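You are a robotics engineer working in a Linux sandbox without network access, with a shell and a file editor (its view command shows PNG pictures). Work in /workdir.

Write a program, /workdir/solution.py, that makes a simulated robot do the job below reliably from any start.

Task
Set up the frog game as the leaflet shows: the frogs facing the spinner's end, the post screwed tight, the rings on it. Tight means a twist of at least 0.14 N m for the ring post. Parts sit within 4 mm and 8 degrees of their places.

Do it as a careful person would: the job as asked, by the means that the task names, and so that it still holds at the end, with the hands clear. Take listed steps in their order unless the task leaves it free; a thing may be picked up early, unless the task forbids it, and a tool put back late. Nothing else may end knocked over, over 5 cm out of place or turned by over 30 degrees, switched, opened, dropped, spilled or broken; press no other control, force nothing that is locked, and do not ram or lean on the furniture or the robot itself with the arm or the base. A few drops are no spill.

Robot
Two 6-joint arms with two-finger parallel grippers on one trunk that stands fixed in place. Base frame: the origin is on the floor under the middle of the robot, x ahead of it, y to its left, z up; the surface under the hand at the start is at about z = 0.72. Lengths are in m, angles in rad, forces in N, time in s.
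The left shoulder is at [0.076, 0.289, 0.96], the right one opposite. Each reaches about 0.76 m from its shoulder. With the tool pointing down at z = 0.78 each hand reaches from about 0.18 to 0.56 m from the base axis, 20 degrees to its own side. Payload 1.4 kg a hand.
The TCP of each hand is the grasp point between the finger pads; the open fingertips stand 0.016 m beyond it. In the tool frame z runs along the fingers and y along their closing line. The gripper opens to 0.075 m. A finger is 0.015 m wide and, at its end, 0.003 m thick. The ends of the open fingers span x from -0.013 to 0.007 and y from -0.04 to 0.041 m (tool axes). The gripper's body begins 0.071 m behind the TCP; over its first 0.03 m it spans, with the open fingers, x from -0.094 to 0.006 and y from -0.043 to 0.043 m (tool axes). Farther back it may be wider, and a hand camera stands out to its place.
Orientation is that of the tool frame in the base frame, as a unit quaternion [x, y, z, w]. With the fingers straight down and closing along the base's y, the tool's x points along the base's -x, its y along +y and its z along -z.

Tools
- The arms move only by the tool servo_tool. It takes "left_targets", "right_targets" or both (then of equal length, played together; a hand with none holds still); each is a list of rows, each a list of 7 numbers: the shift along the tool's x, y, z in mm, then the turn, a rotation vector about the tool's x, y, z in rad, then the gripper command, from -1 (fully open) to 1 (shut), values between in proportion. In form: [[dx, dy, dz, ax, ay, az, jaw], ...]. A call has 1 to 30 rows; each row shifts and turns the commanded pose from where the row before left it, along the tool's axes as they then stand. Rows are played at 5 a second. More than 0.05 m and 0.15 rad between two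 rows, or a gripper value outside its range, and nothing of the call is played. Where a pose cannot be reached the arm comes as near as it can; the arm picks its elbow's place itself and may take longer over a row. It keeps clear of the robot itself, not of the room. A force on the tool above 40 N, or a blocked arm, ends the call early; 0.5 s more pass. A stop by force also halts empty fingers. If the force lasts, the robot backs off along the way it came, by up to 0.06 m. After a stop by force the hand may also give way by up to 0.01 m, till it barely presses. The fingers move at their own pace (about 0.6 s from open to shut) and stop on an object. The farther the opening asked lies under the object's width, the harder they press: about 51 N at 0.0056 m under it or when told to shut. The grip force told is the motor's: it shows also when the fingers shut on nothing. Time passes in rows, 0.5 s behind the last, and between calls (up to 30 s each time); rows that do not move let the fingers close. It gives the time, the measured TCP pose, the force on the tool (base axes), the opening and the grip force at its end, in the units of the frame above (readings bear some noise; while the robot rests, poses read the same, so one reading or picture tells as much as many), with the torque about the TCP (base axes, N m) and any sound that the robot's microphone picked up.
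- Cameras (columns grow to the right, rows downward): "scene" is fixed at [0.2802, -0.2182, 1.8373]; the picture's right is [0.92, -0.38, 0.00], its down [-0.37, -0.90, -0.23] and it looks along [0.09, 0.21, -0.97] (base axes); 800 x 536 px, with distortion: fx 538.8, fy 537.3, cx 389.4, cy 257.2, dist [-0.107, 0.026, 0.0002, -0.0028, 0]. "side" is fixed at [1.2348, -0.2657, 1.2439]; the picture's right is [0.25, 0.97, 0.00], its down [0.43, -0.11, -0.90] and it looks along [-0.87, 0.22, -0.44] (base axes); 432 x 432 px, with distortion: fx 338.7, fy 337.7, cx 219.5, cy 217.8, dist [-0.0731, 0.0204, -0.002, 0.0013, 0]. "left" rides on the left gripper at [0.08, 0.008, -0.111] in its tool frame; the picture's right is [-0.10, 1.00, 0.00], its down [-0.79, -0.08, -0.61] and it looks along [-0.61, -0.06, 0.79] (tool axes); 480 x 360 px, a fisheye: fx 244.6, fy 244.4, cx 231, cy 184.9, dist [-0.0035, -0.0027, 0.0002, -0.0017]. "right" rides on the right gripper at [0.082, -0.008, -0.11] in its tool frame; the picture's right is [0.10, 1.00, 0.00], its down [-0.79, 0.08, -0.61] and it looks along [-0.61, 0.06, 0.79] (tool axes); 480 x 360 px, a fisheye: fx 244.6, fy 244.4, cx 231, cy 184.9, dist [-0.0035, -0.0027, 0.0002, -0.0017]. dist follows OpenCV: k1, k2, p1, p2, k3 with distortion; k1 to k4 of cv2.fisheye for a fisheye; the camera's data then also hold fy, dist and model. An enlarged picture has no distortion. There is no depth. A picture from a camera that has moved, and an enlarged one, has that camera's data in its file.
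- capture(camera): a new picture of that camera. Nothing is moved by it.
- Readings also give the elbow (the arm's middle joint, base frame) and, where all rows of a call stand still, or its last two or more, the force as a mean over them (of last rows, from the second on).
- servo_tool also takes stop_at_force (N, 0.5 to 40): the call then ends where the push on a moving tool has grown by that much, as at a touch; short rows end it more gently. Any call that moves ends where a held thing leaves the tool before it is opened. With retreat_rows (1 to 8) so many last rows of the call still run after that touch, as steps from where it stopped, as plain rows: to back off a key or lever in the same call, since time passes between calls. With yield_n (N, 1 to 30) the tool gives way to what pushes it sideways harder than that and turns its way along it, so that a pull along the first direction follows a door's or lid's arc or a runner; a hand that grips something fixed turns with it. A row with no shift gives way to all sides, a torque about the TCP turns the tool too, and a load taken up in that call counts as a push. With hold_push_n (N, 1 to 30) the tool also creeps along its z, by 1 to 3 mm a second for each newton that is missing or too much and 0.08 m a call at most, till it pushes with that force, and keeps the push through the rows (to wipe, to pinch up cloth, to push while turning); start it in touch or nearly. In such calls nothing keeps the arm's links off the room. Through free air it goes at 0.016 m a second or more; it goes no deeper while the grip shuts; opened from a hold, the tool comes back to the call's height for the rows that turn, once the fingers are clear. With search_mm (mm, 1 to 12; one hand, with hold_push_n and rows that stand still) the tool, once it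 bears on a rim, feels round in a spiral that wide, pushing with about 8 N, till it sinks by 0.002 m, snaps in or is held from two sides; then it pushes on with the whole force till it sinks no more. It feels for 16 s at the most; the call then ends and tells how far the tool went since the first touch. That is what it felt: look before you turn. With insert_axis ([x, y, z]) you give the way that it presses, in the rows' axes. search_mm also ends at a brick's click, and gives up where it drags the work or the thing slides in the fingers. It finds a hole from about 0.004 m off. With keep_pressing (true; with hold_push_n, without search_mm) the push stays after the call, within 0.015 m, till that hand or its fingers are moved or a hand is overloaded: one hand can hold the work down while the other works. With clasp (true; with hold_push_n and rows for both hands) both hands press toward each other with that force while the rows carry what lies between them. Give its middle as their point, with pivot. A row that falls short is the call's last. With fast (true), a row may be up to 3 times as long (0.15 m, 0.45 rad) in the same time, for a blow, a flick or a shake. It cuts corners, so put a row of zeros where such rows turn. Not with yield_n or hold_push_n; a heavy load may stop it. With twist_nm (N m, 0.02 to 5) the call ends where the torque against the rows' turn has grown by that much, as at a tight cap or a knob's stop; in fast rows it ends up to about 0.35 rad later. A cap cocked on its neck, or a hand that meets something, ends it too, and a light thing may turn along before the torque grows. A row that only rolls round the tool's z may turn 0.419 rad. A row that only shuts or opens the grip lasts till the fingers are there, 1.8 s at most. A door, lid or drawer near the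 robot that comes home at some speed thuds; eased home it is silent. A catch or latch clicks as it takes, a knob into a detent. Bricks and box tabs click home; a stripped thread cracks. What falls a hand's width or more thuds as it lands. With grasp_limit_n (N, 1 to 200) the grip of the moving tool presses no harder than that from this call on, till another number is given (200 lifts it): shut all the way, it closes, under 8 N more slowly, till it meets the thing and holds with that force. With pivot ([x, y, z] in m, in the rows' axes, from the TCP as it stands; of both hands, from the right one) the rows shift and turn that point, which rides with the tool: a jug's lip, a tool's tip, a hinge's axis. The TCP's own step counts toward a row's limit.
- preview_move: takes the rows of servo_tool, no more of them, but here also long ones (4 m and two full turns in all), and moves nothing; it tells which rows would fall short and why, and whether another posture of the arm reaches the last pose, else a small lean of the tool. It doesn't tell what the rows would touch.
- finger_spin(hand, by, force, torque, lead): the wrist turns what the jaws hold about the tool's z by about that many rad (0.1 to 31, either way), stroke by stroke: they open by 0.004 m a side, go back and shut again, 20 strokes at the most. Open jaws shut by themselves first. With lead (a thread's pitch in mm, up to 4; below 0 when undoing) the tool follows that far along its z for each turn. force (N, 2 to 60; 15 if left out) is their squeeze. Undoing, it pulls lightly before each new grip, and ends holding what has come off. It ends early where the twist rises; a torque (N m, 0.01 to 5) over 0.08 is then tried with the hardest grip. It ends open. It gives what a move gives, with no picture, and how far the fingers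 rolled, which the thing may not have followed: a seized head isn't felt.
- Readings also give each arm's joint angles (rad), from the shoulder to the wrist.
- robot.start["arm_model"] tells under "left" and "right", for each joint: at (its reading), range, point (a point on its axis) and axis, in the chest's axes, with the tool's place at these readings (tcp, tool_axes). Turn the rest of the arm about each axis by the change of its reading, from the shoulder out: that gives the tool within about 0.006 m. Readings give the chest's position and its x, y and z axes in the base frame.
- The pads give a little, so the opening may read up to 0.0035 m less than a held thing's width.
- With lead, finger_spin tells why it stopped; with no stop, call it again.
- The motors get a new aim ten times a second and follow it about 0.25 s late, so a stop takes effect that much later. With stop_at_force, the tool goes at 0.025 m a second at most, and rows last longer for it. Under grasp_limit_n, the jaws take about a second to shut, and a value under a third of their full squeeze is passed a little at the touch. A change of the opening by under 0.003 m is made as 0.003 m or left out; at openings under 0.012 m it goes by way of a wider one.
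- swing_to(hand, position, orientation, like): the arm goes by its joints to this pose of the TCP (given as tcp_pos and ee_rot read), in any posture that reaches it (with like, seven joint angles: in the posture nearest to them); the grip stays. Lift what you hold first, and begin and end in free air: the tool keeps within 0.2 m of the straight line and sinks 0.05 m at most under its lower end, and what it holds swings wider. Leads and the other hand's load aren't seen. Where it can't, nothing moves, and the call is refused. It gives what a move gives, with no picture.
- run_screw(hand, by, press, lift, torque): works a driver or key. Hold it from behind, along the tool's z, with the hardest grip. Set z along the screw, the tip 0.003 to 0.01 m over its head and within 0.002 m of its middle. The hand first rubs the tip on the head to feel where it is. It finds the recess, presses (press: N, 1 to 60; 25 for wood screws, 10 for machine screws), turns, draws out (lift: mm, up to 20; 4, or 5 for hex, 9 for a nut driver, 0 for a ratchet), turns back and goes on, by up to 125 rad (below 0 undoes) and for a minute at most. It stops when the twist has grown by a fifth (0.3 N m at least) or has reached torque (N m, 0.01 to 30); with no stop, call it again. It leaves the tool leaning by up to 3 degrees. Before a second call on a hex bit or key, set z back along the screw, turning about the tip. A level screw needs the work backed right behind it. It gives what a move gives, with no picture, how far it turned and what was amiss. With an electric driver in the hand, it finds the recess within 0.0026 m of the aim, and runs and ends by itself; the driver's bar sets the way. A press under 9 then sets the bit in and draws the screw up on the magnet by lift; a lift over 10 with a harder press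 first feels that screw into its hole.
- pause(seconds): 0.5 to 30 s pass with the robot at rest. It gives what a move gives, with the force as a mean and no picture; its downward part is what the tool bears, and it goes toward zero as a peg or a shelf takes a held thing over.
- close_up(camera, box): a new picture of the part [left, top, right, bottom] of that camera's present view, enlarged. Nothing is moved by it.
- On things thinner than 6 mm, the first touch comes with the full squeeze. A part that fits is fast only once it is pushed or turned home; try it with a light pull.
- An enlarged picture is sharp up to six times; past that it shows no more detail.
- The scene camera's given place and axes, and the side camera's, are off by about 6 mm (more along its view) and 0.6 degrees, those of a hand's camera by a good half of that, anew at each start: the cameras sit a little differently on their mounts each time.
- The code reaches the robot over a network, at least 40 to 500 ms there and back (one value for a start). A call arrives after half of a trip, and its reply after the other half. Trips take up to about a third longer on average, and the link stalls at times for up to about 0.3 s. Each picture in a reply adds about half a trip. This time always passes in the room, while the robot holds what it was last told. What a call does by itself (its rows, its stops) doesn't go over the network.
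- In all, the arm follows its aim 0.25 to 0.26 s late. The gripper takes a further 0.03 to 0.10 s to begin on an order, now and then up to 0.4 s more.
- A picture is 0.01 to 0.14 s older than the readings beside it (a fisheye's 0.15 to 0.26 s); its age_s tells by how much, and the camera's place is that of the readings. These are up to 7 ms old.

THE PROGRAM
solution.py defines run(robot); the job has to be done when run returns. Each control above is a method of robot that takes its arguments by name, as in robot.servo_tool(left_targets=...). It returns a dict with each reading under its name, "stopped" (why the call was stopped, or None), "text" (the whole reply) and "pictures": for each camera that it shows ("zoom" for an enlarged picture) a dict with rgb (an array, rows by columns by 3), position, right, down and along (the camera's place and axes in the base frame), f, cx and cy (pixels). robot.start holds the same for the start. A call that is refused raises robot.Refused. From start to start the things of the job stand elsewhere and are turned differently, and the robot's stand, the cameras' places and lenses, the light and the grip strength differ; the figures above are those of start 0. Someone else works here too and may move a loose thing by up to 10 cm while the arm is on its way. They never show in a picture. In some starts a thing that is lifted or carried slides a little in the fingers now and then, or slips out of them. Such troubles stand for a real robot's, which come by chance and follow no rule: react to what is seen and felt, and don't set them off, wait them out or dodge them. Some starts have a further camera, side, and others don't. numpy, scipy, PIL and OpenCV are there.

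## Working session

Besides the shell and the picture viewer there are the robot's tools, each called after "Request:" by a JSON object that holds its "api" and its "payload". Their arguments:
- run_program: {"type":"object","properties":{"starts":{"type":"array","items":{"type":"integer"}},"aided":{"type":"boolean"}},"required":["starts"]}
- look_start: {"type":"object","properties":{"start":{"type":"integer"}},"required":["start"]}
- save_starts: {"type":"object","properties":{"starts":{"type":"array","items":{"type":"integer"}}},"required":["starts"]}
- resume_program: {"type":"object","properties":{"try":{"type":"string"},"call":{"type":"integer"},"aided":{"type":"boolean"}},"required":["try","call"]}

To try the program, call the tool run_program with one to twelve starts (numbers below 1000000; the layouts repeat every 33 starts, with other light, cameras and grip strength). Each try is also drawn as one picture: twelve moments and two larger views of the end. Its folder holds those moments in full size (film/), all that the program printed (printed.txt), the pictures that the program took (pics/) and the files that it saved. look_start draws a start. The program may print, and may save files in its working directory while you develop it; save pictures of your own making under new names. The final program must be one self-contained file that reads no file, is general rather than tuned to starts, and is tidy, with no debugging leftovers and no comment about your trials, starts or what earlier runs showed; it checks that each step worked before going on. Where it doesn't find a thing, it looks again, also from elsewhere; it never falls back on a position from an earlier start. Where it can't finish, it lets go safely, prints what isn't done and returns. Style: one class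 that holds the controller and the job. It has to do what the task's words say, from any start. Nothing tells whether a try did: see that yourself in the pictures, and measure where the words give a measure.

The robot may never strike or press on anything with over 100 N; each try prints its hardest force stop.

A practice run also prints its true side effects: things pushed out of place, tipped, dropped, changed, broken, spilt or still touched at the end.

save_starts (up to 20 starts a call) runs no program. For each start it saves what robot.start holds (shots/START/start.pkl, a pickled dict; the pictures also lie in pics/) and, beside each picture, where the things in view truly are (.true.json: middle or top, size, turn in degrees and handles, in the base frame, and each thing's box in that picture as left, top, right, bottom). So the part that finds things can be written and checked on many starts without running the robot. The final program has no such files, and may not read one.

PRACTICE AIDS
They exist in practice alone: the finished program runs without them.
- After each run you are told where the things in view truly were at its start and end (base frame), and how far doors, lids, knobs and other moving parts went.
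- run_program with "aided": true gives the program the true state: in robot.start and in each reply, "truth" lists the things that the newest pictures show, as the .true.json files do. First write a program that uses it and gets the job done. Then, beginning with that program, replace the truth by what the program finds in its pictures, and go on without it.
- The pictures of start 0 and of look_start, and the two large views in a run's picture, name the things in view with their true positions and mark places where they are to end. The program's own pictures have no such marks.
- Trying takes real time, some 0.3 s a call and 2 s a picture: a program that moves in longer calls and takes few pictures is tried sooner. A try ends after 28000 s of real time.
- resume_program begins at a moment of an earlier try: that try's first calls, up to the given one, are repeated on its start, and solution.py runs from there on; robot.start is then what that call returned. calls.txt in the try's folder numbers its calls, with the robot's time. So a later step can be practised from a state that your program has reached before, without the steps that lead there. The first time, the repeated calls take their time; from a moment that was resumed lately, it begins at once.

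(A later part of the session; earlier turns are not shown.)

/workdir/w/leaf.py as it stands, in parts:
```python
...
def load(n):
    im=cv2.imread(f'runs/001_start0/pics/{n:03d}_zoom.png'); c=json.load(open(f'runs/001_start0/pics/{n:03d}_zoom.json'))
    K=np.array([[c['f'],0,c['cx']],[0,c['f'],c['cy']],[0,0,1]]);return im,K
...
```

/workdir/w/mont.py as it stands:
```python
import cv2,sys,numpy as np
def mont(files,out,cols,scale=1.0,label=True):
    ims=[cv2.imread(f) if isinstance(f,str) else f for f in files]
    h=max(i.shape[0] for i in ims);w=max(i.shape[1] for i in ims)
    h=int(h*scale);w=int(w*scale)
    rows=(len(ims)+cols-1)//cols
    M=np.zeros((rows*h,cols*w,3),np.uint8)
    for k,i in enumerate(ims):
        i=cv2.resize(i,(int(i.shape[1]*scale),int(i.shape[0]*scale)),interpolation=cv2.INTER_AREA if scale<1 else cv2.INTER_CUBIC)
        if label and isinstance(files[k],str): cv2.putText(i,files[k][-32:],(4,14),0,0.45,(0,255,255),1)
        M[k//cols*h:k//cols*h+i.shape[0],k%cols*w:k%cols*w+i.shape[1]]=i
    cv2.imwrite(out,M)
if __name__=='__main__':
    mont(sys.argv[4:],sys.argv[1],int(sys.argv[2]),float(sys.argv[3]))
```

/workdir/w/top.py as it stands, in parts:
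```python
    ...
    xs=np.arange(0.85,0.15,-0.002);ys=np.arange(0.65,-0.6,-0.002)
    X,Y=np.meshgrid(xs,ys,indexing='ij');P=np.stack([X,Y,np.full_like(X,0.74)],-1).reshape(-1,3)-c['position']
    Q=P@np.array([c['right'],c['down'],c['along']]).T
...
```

Request:
{"api": "run_program", "payload": {"starts": [0], "aided": true}}

```text
start 0: the program ran to its end; ended at 48 s after 44 calls; force stops 0; side effects: rana is still touched; picture: runs/005_start0/film.png
truly, at the start (base frame, m): green game deck middle [0.474, 0.294, 0.76], turned -96.0 degrees; blue lane divider middle [0.555, -0.171, 0.748], turned -13.0 degrees; red side board middle [0.538, -0.245, 0.763], turned -13.0 degrees; blue lane divider middle [0.546, -0.208, 0.748], turned -13.0 degrees; red side board middle [0.529, -0.282, 0.763], turned -13.0 degrees; yellow back board middle [0.521, -0.319, 0.783], turned -13.0 degrees; game leg middle [0.284, 0.327, 0.77], turned -82.0 degrees; game leg middle [0.291, 0.275, 0.77], turned -82.0 degrees; game leg middle [0.298, 0.224, 0.77], turned -82.0 degrees; game leg middle [0.305, 0.172, 0.77], turned -82.0 degrees; large brass frog middle [0.628, -0.41, 0.749], turned 162.0 degrees; small brass frog middle [0.416, -0.392, 0.742], turned 47.0 degrees; small brass frog middle [0.408, -0.178, 0.742], turned -52.0 degrees; paddle spinner middle [0.341, -0.357, 0.73], turned -96.0 degrees; brass throwing ring middle [0.332, -0.254, 0.724], turned -20.0 degrees; brass throwing ring middle [0.554, -0.459, 0.724], turned -103.0 degrees
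truly, at the end (base frame, m): green game deck middle [0.474, 0.294, 0.76], turned -96.0 degrees; blue lane divider middle [0.555, -0.171, 0.748], turned -13.0 degrees; red side board middle [0.538, -0.245, 0.763], turned -13.0 degrees; blue lane divider middle [0.546, -0.208, 0.748], turned -13.0 degrees; red side board middle [0.529, -0.282, 0.763], turned -13.0 degrees; yellow back board middle [0.521, -0.319, 0.783], turned -13.0 degrees; game leg middle [0.284, 0.327, 0.77], turned -82.0 degrees; game leg middle [0.291, 0.275, 0.77], turned -82.0 degrees; game leg middle [0.298, 0.224, 0.77], turned -82.0 degrees; game leg middle [0.305, 0.172, 0.77], turned -82.0 degrees; large brass frog middle [0.628, -0.41, 0.749], turned 162.0 degrees; small brass frog middle [0.416, -0.392, 0.742], turned 47.0 degrees; small brass frog middle [0.408, -0.178, 0.742], turned -52.0 degrees; paddle spinner middle [0.341, -0.357, 0.73], turned -96.0 degrees; brass throwing ring middle [0.332, -0.254, 0.724], turned -20.0 degrees; brass throwing ring middle [0.554, -0.459, 0.724], turned -103.0 degrees
[0.4406, -0.0314, 0.7643] [2.6, 1.2, -1.0] [-0.294, 0.944, 0.043, 0.144] None
[0.4389, -0.0382, 0.7602] [1.8, 1.1, 0.3] [-0.294, 0.945, 0.042, 0.139] None
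[0.4399, -0.0425, 0.7615] [1.1, 2.0, -0.7] [-0.294, 0.944, 0.043, 0.141] None
[0.4391, -0.0476, 0.7613] [2.8, 0.6, -0.6] [-0.294, 0.944, 0.043, 0.141] None
[0.4392, -0.0527, 0.7619] [2.5, 1.3, 0.0] [-0.294, 0.944, 0.043, 0.141] None
[0.439, -0.0578, 0.7608] [2.9, 2.9, -1.7] [-0.294, 0.945, 0.043, 0.14] None
[0.4392, -0.0625, 0.7615] [1.4, 1.1, -1.2] [-0.294, 0.944, 0.043, 0.141] None
[0.4392, -0.0674, 0.7616] [1.5, 1.3, -0.4] [-0.294, 0.944, 0.043, 0.141] None
[0.4385, -0.0727, 0.7616] [2.2, 1.0, -1.4] [-0.294, 0.945, 0.043, 0.14] None
[0.439, -0.0774, 0.7618] [2.2, 1.5, -2.3] [-0.294, 0.944, 0.043, 0.141] None
[0.4395, -0.0823, 0.7615] [1.1, 1.5, 0.0] [-0.294, 0.944, 0.043, 0.141] None
[0.4391, -0.087, 0.7621] [3.1, 1.1, -0.6] [-0.294, 0.944, 0.043, 0.141] None
[0.4386, -0.0926, 0.7612] [1.7, 0.9, 0.1] [-0.294, 0.945, 0.043, 0.14] None
[0.439, -0.0938, 0.7617] [0.7, 2.2, -2.0] [-0.295, 0.944, 0.048, 0.142] None
[0.4394, -0.0944, 0.762] [1.8, 2.2, -0.3] [-0.296, 0.943, 0.055, 0.143] None
[0.4394, -0.095, 0.7626] [1.5, 3.8, -1.9] [-0.297, 0.941, 0.062, 0.147] None
```

```bash
cd /workdir; ls runs/005_start0/pics/*.png | tail -n +5 > w/l.txt; python3 w/mont.py w/m1.png 4 1 $(sed -n '1,11p;13p' w/l.txt)
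```

```text
(no output)
```

View /workdir/w/m1.png

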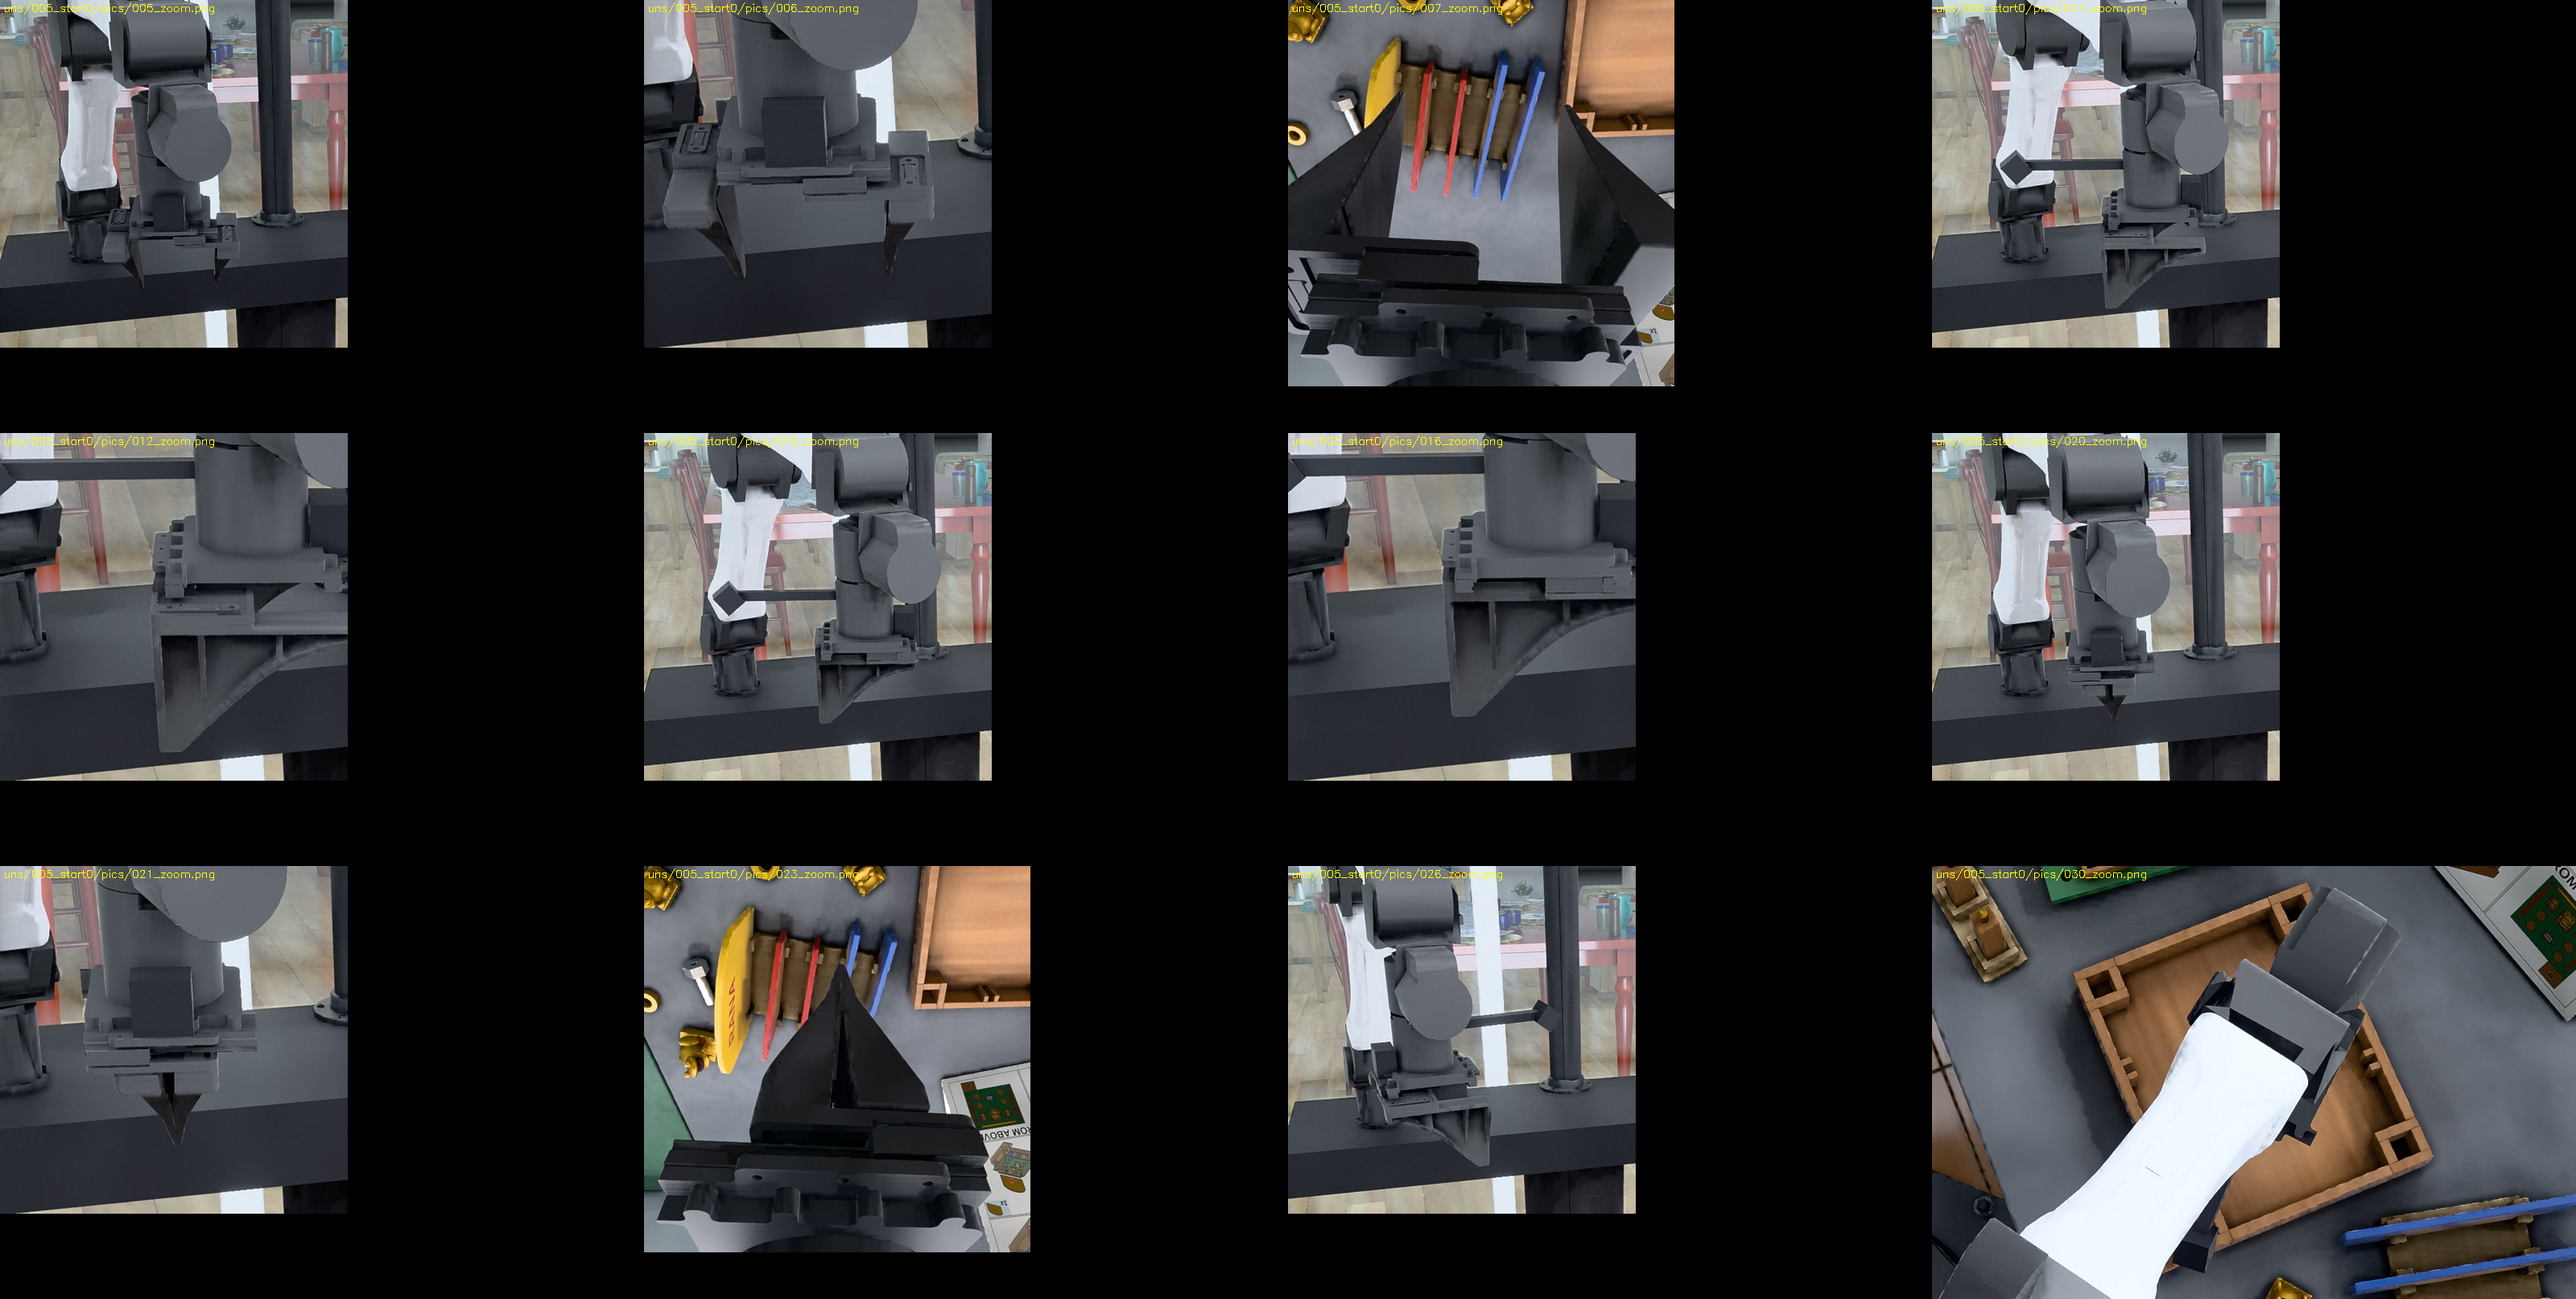

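```bash
mkdir -p /workdir/src; cd /workdir; cat > src/a_geom.py <<'E'
"""Sets up the frog game with two soft arms, guided by edge models of the parts fitted to camera pictures."""
import itertools
from types import SimpleNamespace as Record

import cv2
import numpy as np
from scipy.spatial import ConvexHull
from scipy.spatial.transform import Rotation

MM = 0.001
DEG = np.pi / 180
X, Y, Z = np.eye(3)


# ---------------------------------------------------------------- poses

def turn(vector):
    """Rotation matrix of a rotation vector."""
    return cv2.Rodrigues(np.asarray(vector, float))[0]


def turn_of(matrix):
    return Rotation.from_matrix(matrix[:3, :3]).as_rotvec()


def pose(place=(0, 0, 0), axes=None):
    T = np.eye(4)
    T[:3, 3] = place
    if axes is not None:
        T[:3, :3] = axes
    return T


def shift(x=0.0, y=0.0, z=0.0):
    return pose((x, y, z))


def spin(vector):
    return pose(axes=turn(vector))


def inverse(T):
    return pose(-T[:3, :3].T @ T[:3, 3], T[:3, :3].T)


def apply(T, points):
    return np.asarray(points) @ T[:3, :3].T + T[:3, 3]


def nudge(T, step):
    """T shifted by step[:3] and turned by step[3:], both along its own axes."""
    return T @ pose(step[:3], turn(step[3:]))


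def gap(A, B):
    """The step that nudges A into B."""
    D = inverse(A) @ B
    return np.r_[D[:3, 3], turn_of(D)]


def blend(A, B, share):
    return nudge(A, gap(A, B) * share)


def unit(v):
    return v / (np.linalg.norm(v, axis=-1, keepdims=True) + 1e-12)


def wrap(angle, period=2 * np.pi):
    return (angle + period / 2) % period - period / 2


def heading(T):
    return np.arctan2(T[1, 0], T[0, 0])


def upright(T):
    return pose(T[:3, 3], turn(Z * heading(T)))


# ---------------------------------------------------------------- shapes (built in mm, kept in m)

def edge_rows(points, along, side_a, side_b, radius, stuff):
    """Edge samples: place, tangent, the normals of the two faces that meet there, rounding and material."""
    rows = np.zeros((len(points), 14))
    rows[:, 0:3], rows[:, 3:6], rows[:, 6:9], rows[:, 9:12] = points, along, side_a, side_b
    rows[:, 12], rows[:, 13] = radius, STUFFS.index(stuff)
    return rows


def spaced(a, b, pitch):
    length = np.linalg.norm(b - a)
    count = max(1, int(round((length - 1.0) / pitch)))
    end = min(0.8 / length, 0.3)
    return a + (end + (1 - 2 * end) * (np.arange(count) + 0.5) / count)[:, None] * (b - a)


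def block(corners, stuff, bevel=0.6, pitch=2.0, edges=True):
    """A convex solid with its sharp edges."""
    corners = np.asarray(corners, float)
    hull = ConvexHull(corners)
    planes = hull.equations[np.unique(hull.equations.round(4), axis=0, return_index=True)[1]]
    rows = []
    on = np.abs(corners @ planes[:, :3].T + planes[:, 3]) < 1e-3
    for i, j in itertools.combinations(range(len(planes)) if edges else (), 2):
        ends = corners[on[:, i] & on[:, j]]
        a, b = planes[i, :3], planes[j, :3]
        if len(ends) < 2 or a @ b > 0.9:
            continue
        along = unit(np.cross(a, b))
        ends = ends[np.argsort(ends @ along)]
        rows.append(edge_rows(spaced(ends[0], ends[-1], pitch) - bevel * (a + b) / (1 + a @ b),
                              along, a, b, bevel, stuff))
    return Record(planes=planes, corners=corners[hull.vertices], rows=rows, stuff=stuff)


def box(x, y, z, stuff, **how):
    return block(list(itertools.product(x, y, z)), stuff, **how)


def circle(middle, radius, count, axis=Z, phase=0.0):
    a = phase + np.arange(count) * 2 * np.pi / count
    first = X if abs(axis[0]) < 0.5 else Y
    out = np.outer(np.cos(a), first) + np.outer(np.sin(a), np.cross(axis, first))
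    return np.asarray(middle, float) + radius * out, out


def rim(middle, radius, stuff, axis=Z, slope=0.0, bevel=0.0, pitch=2.0):
    """A round edge between a flat face with normal axis and a wall; a negative radius makes it a hole's."""
    points, out = circle(middle, abs(radius) - np.sign(radius) * bevel,
                         max(10, int(2 * np.pi * abs(radius) / pitch)), axis)
    wall = unit(np.sign(radius) * out + slope * axis)
    rows = [edge_rows(points - bevel * axis, np.cross(axis, out), axis, wall, bevel, stuff)]
    return Record(planes=None, corners=None, rows=rows, stuff=stuff)


def rod(a, b, radius, stuff, pitch=1.5):
    """A cylinder, of which the two flanks are seen."""
    a, b = np.asarray(a, float), np.asarray(b, float)
    axis = unit(b - a)
    solid = block(np.r_[circle(a, radius, 12, axis)[0], circle(b, radius, 12, axis)[0]], stuff, edges=False)
    solid.rows = [edge_rows(spaced(a, b, pitch), side * axis, 0, 0, radius, stuff) for side in (1, -1)]
    return solid


def shape(pieces, eggs=()):
    """Joins pieces to one model and drops the edges that lie buried or between level faces."""
    solids = [p for p in pieces if p.planes is not None]
    kept = []
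    for piece in pieces:
        if not piece.rows:
            continue
        rows = np.concatenate(piece.rows)
        a, b, radius = rows[:, 6:9], rows[:, 9:12], rows[:, 12:13]
        sharp = rows[:, 0:3] + radius * (a + b) / (1 + np.sum(a * b, 1, keepdims=True))
        probes = [sharp + 0.2 * d for d in (a + b, a - b, b - a)]
        keep = np.ones(len(rows), bool)
        for other in solids:
            if other is piece or piece.planes is None:
                continue
            out, on_a, on_b = [(p @ other.planes[:, :3].T + other.planes[:, 3]).max(1) < 0 for p in probes]
            foot = out & (on_a != on_b) & (other.stuff != piece.stuff)
            keep &= foot | ~(out | on_a | on_b)
            wall = np.where(on_a[:, None], b, a)
            rows[foot, 0:3], rows[foot, 12] = sharp[foot], 0
            rows[foot, 6:9], rows[foot, 9:12] = wall[foot], 0
        kept.append(rows[keep])
    rows = np.concatenate(kept) if kept else np.zeros((0, 14))
    rows[:, [0, 1, 2, 12]] *= MM
    planes = np.concatenate([s.planes for s in solids]) * [1, 1, 1, MM]
    eggs = [(np.asarray(middle) * MM, turn(np.asarray(lean) * DEG) * np.asarray(radii) * MM)
            for middle, radii, lean in eggs]
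    corners = np.concatenate([s.corners * MM for s in solids]
                             + [m + sign * A.T for m, A in eggs for sign in (1, -1)])
    return Record(rows=rows, planes=planes, eggs=eggs, corners=corners,
                  starts=np.cumsum([0] + [len(s.planes) for s in solids[:-1]]),
                  low=corners.min(0), high=corners.max(0))


def hidden(model, points, eye, margin):
    """Which points the model, grown by margin, hides from the eye (all in the model's frame)."""
    result = np.zeros(len(points), bool)
    rays = eye - points
    with np.errstate(divide='ignore', invalid='ignore'):
        a, b = (model.low - 3 * MM - points) / rays, (model.high + 3 * MM - points) / rays
        near = np.maximum(np.minimum(a, b).max(1), 0) < np.minimum(np.maximum(a, b).min(1), 1)
    points, rays = points[near], rays[near]
    height = points @ model.planes[:, :3].T + (model.planes[:, 3] - margin)
    rate = rays @ model.planes[:, :3].T + 1e-12
    cut = -height / rate
    enter = np.maximum.reduceat(np.where(rate < 0, cut, 0), model.starts, axis=1)
    leave = np.minimum.reduceat(np.where(rate > 0, cut, 1), model.starts, axis=1)
    hit = (np.maximum(enter, 0) < np.minimum(leave, 1)).any(1)
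    for middle, axes in model.eggs:
        squash = np.linalg.inv(axes).T
        p, d = (points - middle) @ squash, rays @ squash
        t = np.clip(-np.sum(p * d, 1) / np.sum(d * d, 1), 0, 1)
        hit |= np.linalg.norm(p + t[:, None] * d, axis=1) < 0.97
    result[near] = hit
    return result


def outline(model, eye):
    """The edges of a model that the eye sees: points, tangents, the way out of the solid, kind and material.

    Kind 0 is a crease between two faces in view, kind 1 an edge with something else behind or under it.
    """
    rows = model.rows
    middle, along, a, b, radius = rows[:, 0:3], rows[:, 3:6], rows[:, 6:9], rows[:, 9:12], rows[:, 12:13]
    view = unit(eye - middle)
    see_a, see_b = np.sum(view * a, 1), np.sum(view * b, 1)
    flank, foot = ~a.any(1), a.any(1) & ~b.any(1)
    out = unit(np.cross(along, view))
    crease = (see_a > 0.04) & (see_b > 0.04)
    lead = np.where(crease[:, None], (b - a) * np.where(a[:, 2:] >= b[:, 2:], 1, -1), a + b)
    lead[foot] = a[foot]
    out *= np.where(np.sum(out * lead, 1) < 0, -1, 1)[:, None]
    points = middle + radius * np.where(crease[:, None], unit(a + b), out)
    keep = (flank | (see_a > 0.04) | (see_b > 0.04)) & (np.abs(np.sum(view * along, 1)) < 0.97)
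    parts = [(points[keep], along[keep], out[keep], ~crease[keep], rows[keep, 13].astype(int))]
    for centre, axes in model.eggs:
        e = np.linalg.solve(axes, eye - centre)
        far = np.linalg.norm(e)
        first = unit(np.cross(e, X + 0.3 * Y))
        t = np.linspace(0, 2 * np.pi, int(np.linalg.norm(axes) / MM * 2.2), endpoint=False)[:, None]
        ring = np.cos(t) * first + np.sin(t) * np.cross(e / far, first)
        ball = e / far ** 2 + ring * np.sqrt(1 - 1 / far ** 2)
        parts.append((centre + ball @ axes.T, unit(np.cross(e, ring) @ axes.T), unit(ball @ np.linalg.inv(axes)),
                      np.ones(len(t), bool), np.full(len(t), STUFFS.index('brass'))))
    points, along, out, kind, stuff = [np.concatenate(column) for column in zip(*parts)]
    keep = ~hidden(model, points + unit(eye - points) * 0.5 * MM, eye, -0.3 * MM)
    return Record(points=points[keep], along=along[keep], out=out[keep], kind=kind[keep], stuff=stuff[keep])


STUFFS = ['wood', 'green', 'blue', 'red', 'yellow', 'brass', 'steel', 'black']

E
cat > w/rect.py <<'E'
# rectify a picture onto the plane z=h of an object whose pose comes from clicked points
import sys,json,cv2,numpy as np
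def cam(f):
    c=json.load(open(f+'.json'));return cv2.imread(f+'.png'),np.array([[c['f'],0,c['cx']],[0,c['f'],c['cy']],[0,0,1]]),c
def rect(im,K,T,h,x0,x1,y0,y1,s):
    M=K@np.c_[T[:3,0],T[:3,1],T[:3,3]+T[:3,2]*h]@np.array([[1/s,0,x0],[0,-1/s,y1],[0,0,1]])
    o=cv2.warpPerspective(im,M,(int((x1-x0)*s),int((y1-y0)*s)),flags=cv2.INTER_CUBIC|cv2.WARP_INVERSE_MAP)
    for x in range(int(np.ceil(x0/10))*10,int(x1),10):
        u=int(round((x-x0)*s));o[:,u]=o[:,u]*0.6+np.array([255,255,0])*0.4;cv2.putText(o,str(x),(u+2,12),0,0.4,(255,255,255),1)
    for y in range(int(np.ceil(y0/10))*10,int(y1),10):
        v=min(int(round((y1-y)*s)),len(o)-1);o[v]=o[v]*0.6+np.array([255,255,0])*0.4;cv2.putText(o,str(y),(2,v-2),0,0.4,(255,255,255),1)
    return o
def pnp(K,P,uv):
    ok,r,t=cv2.solvePnP(np.float64(P),np.float64(uv),K,None,flags=cv2.SOLVEPNP_IPPE);T=np.eye(4);T[:3,:3]=cv2.Rodrigues(r)[0];T[:3,3]=t.ravel();return T
if __name__=='__main__':
    im,K,c=cam('runs/001_start0/pics/008_zoom')
    T=pnp(K,[[120,100,0],[120,-100,0],[-120,100,0],[-120,-100,0]],[[622,358],[319,484],[467,21],[173,128]])
    print(T)
    cv2.imwrite('w/m1.png',rect(im,K,T,0,-130,130,-160,110,5))
E
python3 w/rect.py
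```

```text
[[ 3.69458392e-01  9.29133875e-01 -1.45168234e-02  8.12264909e+01]
 [ 8.94321832e-01 -3.59771721e-01 -2.65993930e-01 -1.03534545e+01]
 [-2.52366713e-01  8.52909776e-02 -9.63865391e-01  1.10639014e+03]
 [ 0.00000000e+00  0.00000000e+00  0.00000000e+00  1.00000000e+00]]
```

View /workdir/w/m1.png

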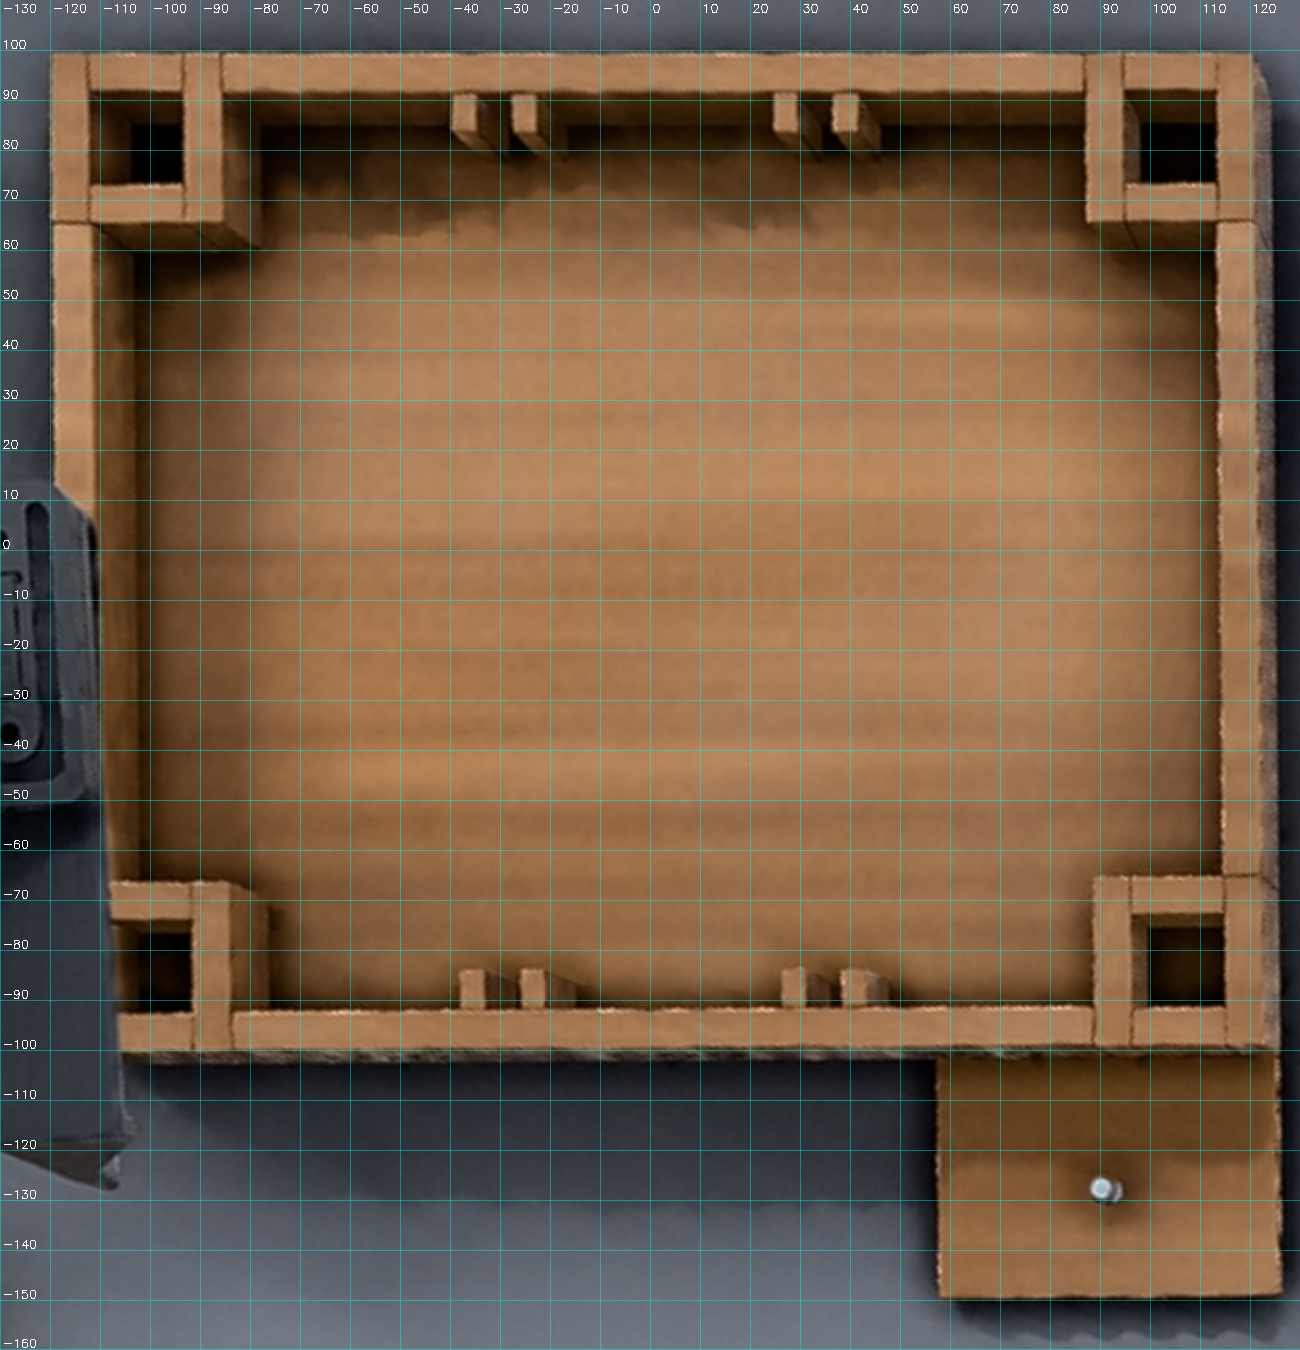

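```bash
cd /workdir; cat > src/c_vision.py <<'E'
# ---------------------------------------------------------------- pictures

def make_view(picture):
    """A pinhole picture with its camera's data and a colour space in which edges are looked for."""
    rgb = np.ascontiguousarray(picture['rgb'], np.uint8)
    lab = cv2.cvtColor(cv2.GaussianBlur(rgb.astype(np.float32) / 255, (0, 0), 0.7), cv2.COLOR_RGB2LAB)
    axes = Rotation.from_matrix(np.array([picture['right'], picture['down'], picture['along']]).T).as_matrix()
    return Record(rgb=rgb, lab=lab, f=float(picture['f']), centre=np.array([picture['cx'], picture['cy']], float),
                  told=pose(picture['position'], axes), size=np.array(rgb.shape[1::-1]), cache={})


def project(view, points):
    return view.f * points[..., :2] / np.maximum(points[..., 2:], 1e-3) + view.centre


def ramp(value, zero, one):
    return np.clip((value - zero) / (one - zero), 0, 1)


def likeness(lab, stuff):
    """How well colours suit a material, from 0 to 1."""
    light, chroma = lab[..., 0], np.hypot(lab[..., 1], lab[..., 2])
    strength = chroma / (light + 12)
    if stuff == 'black':
        return ramp(light, 36, 22) * ramp(chroma, 16, 9)
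    if stuff == 'steel':
        return 0.5 + 0.5 * ramp(strength, 0.4, 0.2)
    hue, width = HUES[stuff]
    off = np.abs(wrap(np.degrees(np.arctan2(lab[..., 2], lab[..., 1])) - hue, 360))
    return ramp(off, width + 10, width) * ramp(strength, 0.14, 0.30)


HUES = {'wood': (64, 16), 'green': (145, 26), 'blue': (284, 22), 'red': (32, 16), 'yellow': (88, 16),
        'brass': (88, 20)}


def seen_edges(view, model, T, screens=()):
    """The model's edges as they would lie in the picture, with the model at T in the camera's frame.

    screens are other models, each with its pose in the camera's frame, that may stand in the way.
    """
    edges = outline(model, inverse(T)[:3, 3])
    points = apply(T, edges.points)
    uv = project(view, points)
    keep = (points[:, 2] > 0.02) & np.all((uv > 4) & (uv < view.size - 5), axis=1)
    for other, U in screens:
        back = inverse(U)
        ahead = points[keep] - 3 * MM * unit(points[keep])
        keep[keep] = ~hidden(other, apply(back, ahead), back[:3, 3], 0.7 * MM)
    points, uv = points[keep], uv[keep]
    along = unit(project(view, points + 1e-4 * edges.along[keep] @ T[:3, :3].T) - uv)
    normal = along[:, ::-1] * [1, -1]
    out = project(view, points + 1e-4 * edges.out[keep] @ T[:3, :3].T) - uv
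    normal *= np.where(np.sum(normal * out, 1) < 0, -1, 1)[:, None]
    return Record(points=edges.points[keep], uv=uv, normal=normal, kind=edges.kind[keep], stuff=edges.stuff[keep],
                  depth=points[:, 2])


def edge_candidates(view, edges, reach):
    """Up to four colour steps across each edge sample: their offsets in pixels and how likely each is."""
    steps = np.arange(-reach - 4, reach + 5, dtype=np.float32)
    profile = 0
    for side in (-2, -1, 0, 1, 2):
        at = (edges.uv + side * edges.normal[:, ::-1] * [1, -1])[:, None] + steps[:, None] * edges.normal[:, None]
        profile = profile + cv2.remap(view.lab, at.astype(np.float32), None, cv2.INTER_LINEAR,
                                      borderMode=cv2.BORDER_REPLICATE) / 5
    slope = (profile[:, 2:] - profile[:, :-2]) / 2
    size = np.linalg.norm(slope, axis=2)
    before, here, after = size[:, 2:-4], size[:, 3:-3], size[:, 4:-2]
    like = np.zeros(profile.shape[:2], np.float32)
    for index in np.unique(edges.stuff):
        like[edges.stuff == index] = likeness(profile[edges.stuff == index], STUFFS[index])
    inside = np.maximum(like[:, :-8], like[:, 2:-6])
    outside = np.minimum(like[:, 8:], like[:, 6:-2])
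    crease = np.where(slope[:, 3:-3, 0] < 0, 1.0, 0.45) * (0.35 + 0.65 * outside)
    suits = (0.04 + 0.96 * inside) * np.where(edges.kind[:, None], 1 - 0.35 * outside, crease)
    worth = np.where((here > before) & (here >= after), suits * ramp(here, 0.5, 1.2) * here / (here + 2.0), 0)
    offset = steps[4:-4] + 0.5 * (before - after) / np.minimum(before - 2 * here + after, -1e-6)
    best = np.argsort(-worth, axis=1)[:, :4]
    worth = np.take_along_axis(worth, best, 1)
    return np.where(worth > 0, np.take_along_axis(offset, best, 1), 0), worth


def edge_slopes(view, T, points, normal):
    """How far edge points move across their edges, in pixels, for a nudge of the model."""
    q = apply(T, points)
    across = np.c_[normal, -np.sum(normal * q[:, :2], 1) / q[:, 2]] * (view.f / q[:, 2:]) @ T[:3, :3]
    return np.c_[across, np.cross(points, across)]


def spread(shifts, turns):
    """Information matrix for the given uncertainties in mm and degrees."""
    return np.diag(1 / np.r_[np.broadcast_to(shifts, 3) * MM, np.broadcast_to(turns, 3) * DEG] ** 2)


def refine(view, model, T, prior, trust, screens=(), blurs=(4.0, 2.0, 1.0, 0.7)):
    """Pulls the model at T onto the picture's edges, held to the pose prior by the information trust."""
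    result = Record(T=T, support=0.0, count=0, info=np.zeros((6, 6)))
    for blur in blurs:
        edges = seen_edges(view, model, T, screens)
        if len(edges.uv) < 8:
            return result
        offset, worth = edge_candidates(view, edges, int(2.5 * blur + 2))
        share = 1 / (0.35 * (1 + len(edges.uv) / 40) ** 0.5 * max(1.0, blur)) ** 2
        for _ in range(4):
            moved = np.sum((project(view, apply(T, edges.points)) - edges.uv) * edges.normal, 1)
            miss = offset - moved[:, None]
            pull = worth * np.exp(-0.5 * (miss / blur) ** 2)
            weight = pull.sum(1) / (pull.sum(1) + 0.15)
            miss = np.sum(pull * miss, 1) / (pull.sum(1) + 1e-9)
            J = edge_slopes(view, T, edges.points, edges.normal)
            info = share * (J.T * weight) @ J
            T = nudge(T, np.linalg.solve(info + trust, share * J.T @ (weight * miss) + trust @ gap(T, prior)))
        result = Record(T=T, support=float(np.mean(np.minimum(pull.max(1) / 0.45, 1))), count=len(miss), info=info,
                        edges=edges, miss=miss, weight=weight)
    return result


def edge_map(view, scale, stuff, sector):
    """Strength of the edges that face one of 16 ways and have the material behind them, in a shrunk picture."""
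    if scale not in view.cache:
        lab = cv2.resize(view.lab, None, fx=1 / scale, fy=1 / scale, interpolation=cv2.INTER_AREA)
        gx, gy = cv2.Sobel(lab, cv2.CV_32F, 1, 0) / 8, cv2.Sobel(lab, cv2.CV_32F, 0, 1) / 8
        view.cache[scale] = lab, np.sum(gx * gx, 2), np.sum(gx * gy, 2), np.sum(gy * gy, 2)
    lab, xx, xy, yy = view.cache[scale]
    if (scale, stuff) not in view.cache:
        view.cache[scale, stuff] = likeness(lab, STUFFS[stuff]).astype(np.float32)
    if (scale, stuff, sector) not in view.cache:
        c, s = float(np.cos(sector * np.pi / 8)), float(np.sin(sector * np.pi / 8))
        square = np.maximum(c * c * xx + 2 * c * s * xy + s * s * yy, 0)
        size = np.sqrt(square)
        inside, outside = [cv2.warpAffine(view.cache[scale, stuff], np.float32([[1, 0, d * c], [0, 1, d * s]]),
                                          lab.shape[1::-1]) for d in (1.5, -1.5)]
        worth = size / (size + 3) * (square / (xx + yy + 0.3)) ** 3 * (0.05 + 0.95 * inside) * (1 - 0.4 * outside)
        view.cache[scale, stuff, sector] = cv2.GaussianBlur(worth, (0, 0), 0.7)
    return view.cache[scale, stuff, sector]


def slide(view, model, T, reach, scale, screens=(), most=260):
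    """Slides the model's edges over the picture by up to reach pixels; gives the best score and that pose."""
    edges = seen_edges(view, model, T, screens)
    if len(edges.uv) < 8:
        return 0.0, T
    r = int(np.ceil(reach / scale))
    votes = np.zeros((2 * r + 1, 2 * r + 1), np.float32)
    chosen = np.unique(np.linspace(0, len(edges.uv) - 1, most).astype(int))
    sectors = np.round(np.arctan2(edges.normal[:, 1], edges.normal[:, 0]) * 8 / np.pi).astype(int) % 16
    cells = np.round((edges.uv + 0.5) / scale - 0.5).astype(int)
    for i in chosen:
        worth = edge_map(view, scale, int(edges.stuff[i]), int(sectors[i]))
        u, v = cells[i]
        part = worth[max(v - r, 0):v + r + 1, max(u - r, 0):u + r + 1]
        top, left = max(r - v, 0), max(r - u, 0)
        votes[top:top + part.shape[0], left:left + part.shape[1]] += part
    v, u = np.unravel_index(np.argmax(votes), votes.shape)
    middle = apply(T, edges.points).mean(0)
    goal = middle + np.array([u - r, v - r, 0]) * scale * middle[2] / view.f
    return float(votes[v, u]) / len(chosen), pose(goal - middle) @ T


E
cat > src/b_parts.py <<'E'
# ---------------------------------------------------------------- the kit; x to the right, y to the back, z up

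def frame(middle, inner, wall, z, stuff, **how):
    """Four walls round a rectangular opening."""
    (x, y), (a, b) = middle, np.array(inner) / 2
    return ([box((x + s * a, x + s * (a + wall)), (y - b - wall, y + b + wall), z, stuff, **how) for s in (1, -1)]
            + [box((x - a, x + a), (y + s * b, y + s * (b + wall)), z, stuff, **how) for s in (1, -1)])


E
cat > dev/pm.py <<'E'
# parametric models for measuring
import numpy as np,itertools,sys
exec(open('/workdir/src/a_geom.py').read());exec(open('/workdir/src/b_parts.py').read());exec(open('/workdir/src/c_vision.py').read())
SG=list(itertools.product((1,-1),(1,-1)))
TRAY=dict(W=120,D=100,H=36,wall=8,sx=103,sy=83,hole=19,sw=7.5,SH=36,lane=32.5,slot=7,rib=5,ribd=8,RH=36,floor=6,tab0=50,tab1=120,taby=-150,tabh=6,px=85,py=-127,pr=2.2,ph=16)
def tray(p):
    p=Record(**p);o=[]
    so=p.hole/2+p.sw
    for a,b in SG:o+=frame((a*p.sx,b*p.sy),(p.hole,p.hole),p.sw,(p.floor,p.SH),'wood',pitch=3)
    for s in(1,-1):
        o.append(box((s*p.W,s*(p.W-p.wall)),(-p.sy+so,p.sy-so),(p.floor,p.H),'wood',pitch=4))
        o.append(box((-p.sx+so,p.sx-so),(s*p.D,s*(p.D-p.wall)),(p.floor,p.H),'wood',pitch=4))
    for a,b in SG:
        for s in(1,-1):o.append(box((a*p.lane+s*p.slot/2,a*p.lane+s*(p.slot/2+p.rib)),(b*(p.D-p.wall),b*(p.D-p.wall-p.ribd)),(p.floor,p.RH),'wood'))
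    o.append(box((-p.W,p.W),(-p.D,p.D),(0,p.floor),'wood',pitch=4))
    o.append(box((p.tab0,p.tab1),(p.taby,-p.D),(0,p.tabh),'wood',pitch=3))
    o.append(rod((p.px,p.py,p.tabh),(p.px,p.py,p.ph),p.pr,'steel',pitch=0.7));o.append(rim((p.px,p.py,p.ph),p.pr,'steel'))
    return shape(o)
DECK=dict(W=120,D=100,T=8,cx=103,cy=83,cr=4.5,hx=60,hy1=-18,hy2=-66,hy0=-48,hr=16,hr0=16,Ly=36,Lw=46,Ld=52,fw=3,fh=6,Sx=60,Sy=40,Sw=32,Sd=36,rx=103,ry=0,rl=132,rs=7,rw=4,rh=16,by=85,bl=172,bh=16,bs=7,kx=20,kt=5,kw=9,kh=28,ks=3.5,kn=18,kc=3)
def deck(p):
    p=Record(**p);o=[box((-p.W,p.W),(-p.D,p.D),(-p.T,0),'green',bevel=0,pitch=4)]
    for a,b in SG:o.append(rim((a*p.cx,b*p.cy,0),-p.cr,'green'))
    for a in(1,-1):
        for y in(p.hy1,p.hy2):o.append(rim((a*p.hx,y,0),-p.hr,'green',pitch=3))
        o+=frame((a*p.Sx,p.Sy),(p.Sw,p.Sd),p.fw,(0,p.fh),'wood',pitch=3)
        o+=frame((a*p.rx,p.ry),(p.rs,p.rl),p.rw,(0,p.rh),'wood',pitch=4)
        xs=(a*(p.kx-p.kt/2),a*(p.kx+p.kt/2))
        o.append(box(xs,(p.hy0-p.kw,p.hy0+p.kw),(0,p.kn),'brass',bevel=0.3))
        for s in(1,-1):o.append(block([(x,p.hy0+s*y,z) for x in xs for y,z in((p.ks,p.kn),(p.kw,p.kn),(p.kw,p.kh),(p.ks+p.kc,p.kh),(p.ks,p.kh-4))],'brass',bevel=0.3))
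    o.append(rim((0,p.hy0,0),-p.hr0,'green',pitch=3))
    o+=frame((0,p.Ly),(p.Lw,p.Ld),p.fw,(0,p.fh),'wood',pitch=3)
    o+=frame((0,p.by),(p.bl,p.bs),p.rw,(0,p.bh),'wood',pitch=4)
    return shape(o)
def draw(view,model,T,screens=(),s=2,img=None,col=None):
    im=cv2.resize(view.rgb[...,::-1],None,fx=s,fy=s,interpolation=cv2.INTER_CUBIC) if img is None else img
    e=seen_edges(view,model,T,screens)
    for uv,n,k in zip(e.uv,e.normal,e.kind):
        q=(uv+0.5)*s-0.5;t=n[::-1]*[1,-1]*1.5
        cv2.line(im,tuple(np.round((q-t)*16).astype(int)),tuple(np.round((q+t)*16).astype(int)),col or ((255,0,255) if k else (255,255,0)),1,cv2.LINE_AA,4)
    return im
from scipy.spatial import cKDTree
def fitparams(fn,p,free,obs,iters=4,blurs=(2,1),sig=3.0,trust=None,verbose=True):
    """obs: list of Record(view,T,screens)"""
    p=dict(p);p0=dict(p)
    for it in range(iters):
        m=fn(p);ms=[fn({**p,k:p[k]+0.05}) for k in free]
        A=np.eye(len(free))/sig**2;b=np.array([(p0[k]-p[k]) for k in free])/sig**2;sup=[]
        for o in obs:
            tr=o.trust if hasattr(o,'trust') else spread(50,10)
            bl=blurs if it<iters-2 else (1,0.8)
            r=refine(o.view,m,o.T,getattr(o,'prior',o.T),tr,o.screens,bl[:1] if it<iters-2 else bl);o.T=r.T;sup.append(round(r.support,2))
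            if r.count<8:continue
            e=r.edges;uv=project(o.view,apply(o.T,e.points));D=[]
            for mm in ms:
                e2=seen_edges(o.view,mm,o.T,());d,i=cKDTree(np.c_[e2.uv,e2.normal*10]).query(np.c_[uv,e.normal*10])
                x=np.sum((e2.uv[i]-uv)*e.normal,1);D.append(np.where(d<1.0,x,0))
            e2=seen_edges(o.view,m,o.T,());d,i=cKDTree(np.c_[e2.uv,e2.normal*10]).query(np.c_[uv,e.normal*10]);x0=np.where(d<1,np.sum((e2.uv[i]-uv)*e.normal,1),0)
            D=(np.array(D).T-x0[:,None])/0.05;D[d>=0.5]=0
            lim=2.2*o.view.f/e.depth[:,None]*MM;D=np.where(np.abs(D)>lim,0,D)
            J=edge_slopes(o.view,o.T,e.points,e.normal);w=r.weight/1.5**2
            Hjj=(J.T*w)@J+tr;Hdj=(D.T*w)@J
            A+=(D.T*w)@D-Hdj@np.linalg.solve(Hjj,Hdj.T);b+=D.T@(w*r.miss)-Hdj@np.linalg.solve(Hjj,J.T@(w*r.miss)+tr@gap(o.T,getattr(o,'prior',o.T)))
        d=np.linalg.solve(A,b)
        for k,x in zip(free,d):p[k]+=float(np.clip(x*1.3,-2,2))
    sd=np.sqrt(np.diag(np.linalg.inv(A)))
    if verbose:print(sup);print(', '.join(f'{k}={p[k]:.2f}({s:.2f})' for k,s in zip(free,sd)))
    return p
def locate(view,m,T,reach=60,yaws=(0,),scale=3,screens=(),trust=None):
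    best=[]
    for y in yaws:
        best.append(slide(view,m,nudge(T,np.array([0,0,0,0,0,y*DEG])),reach,scale,screens))
    best.sort(key=lambda b:-b[0]);rs=[]
    for sc,U in best[:3]: rs.append(refine(view,m,U,U,spread(20,5) if trust is None else trust,screens,(8,5,3,2,1,0.8)))
    return max(rs,key=lambda r:r.support)
E
cat > w/fit1.py <<'E'
import sys;sys.path[:0]=['dev','w']
from pm import *;from mont import mont
import pickle,time
np.set_printoptions(precision=2,suppress=True,linewidth=160)
log=pickle.load(open('runs/004_start0/log.pkl','rb'))
Tt=pose((0.462,0.046,0.72),turn(-Z*np.pi/2));Td=pose((0.474,0.294,0.75),turn(-Z*96*DEG))
ims=[]
for name,fn,P,T0,tags in(('tray',tray,TRAY,Tt,('tray',)),('deck',deck,DECK,Td,('deck','bracket'))):
    t=time.time();m=fn(P);print(time.time()-t,len(m.rows),len(m.planes))
    for e in log:
        if e['tag'].startswith(tags):
            v=make_view(e['pic']);T=inverse(v.told)@T0;t=time.time()
            r=locate(v,m,T,reach=v.f*0.08 if e['cam']!='scene' else 40,yaws=(-6,-3,0,3,6))
            W=v.told@r.T;print(name,e['cam'],e['tag'],round(r.support,2),r.count,W[:3,3]*1000,turn_of(W@inverse(T0))/DEG,round(time.time()-t,2))
            ims.append(draw(v,m,r.T,s=1)[:480,:640])
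mont(ims,'w/m1.png',4)
E
python3 w/fit1.py
```

```text
0.25407838821411133 1292 194
tray scene tray 0.35 975 [457.14  21.66 722.07] [ 0.06 -0.2  -0.15] 1.02
tray right tray 0.88 740 [467.36  16.8  726.58] [ 2.02 -3.03 -5.99] 0.74
tray right tray 0.41 982 [463.83  10.11 721.14] [-3.19 -1.82 -6.59] 0.89
tray right tray tab 0.27 116 [468.33  33.05 734.92] [ 2.18 -4.87 -6.71] 0.45
tray right tray tab 0.53 113 [462.91  24.97 746.7 ] [ 4.46 -2.91 -5.71] 0.48
tray right tray corner 0.11 157 [447.74  53.3  769.55] [ 6.07 -4.24 -5.13] 0.53
tray right tray corner 0.43 111 [465.2   22.88 732.84] [ 6.66 -3.55 -5.79] 0.46
0.2331409454345703 2581 190
deck left deck 0.63 1663 [489.03 294.19 744.5 ] [ 0.52 -4.45 -4.31] 1.3
deck left deck 0.58 1724 [491.58 294.54 750.19] [ 1.83 -5.3  -3.82] 1.2
deck left deck 0.6 1704 [486.8  293.18 750.89] [ 0.81 -3.29 -4.19] 1.35
deck left bracket 0.41 233 [483.22 294.62 744.33] [ 0.78 -3.36 -4.06] 0.69
deck left bracket 0.44 325 [488.64 286.15 749.24] [ 1.09 -4.17 -3.87] 0.93
deck left deck corner 0.16 117 [480.78 281.16 774.25] [ 3.65  8.74 -2.85] 0.71
deck left deck corner 0.55 459 [486.82 279.72 714.1 ] [-6.13  0.53 -5.41] 0.87
deck scene deck 0.67 1866 [476.04 287.44 752.07] [-0.72  0.03 -0.02] 1.69
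```

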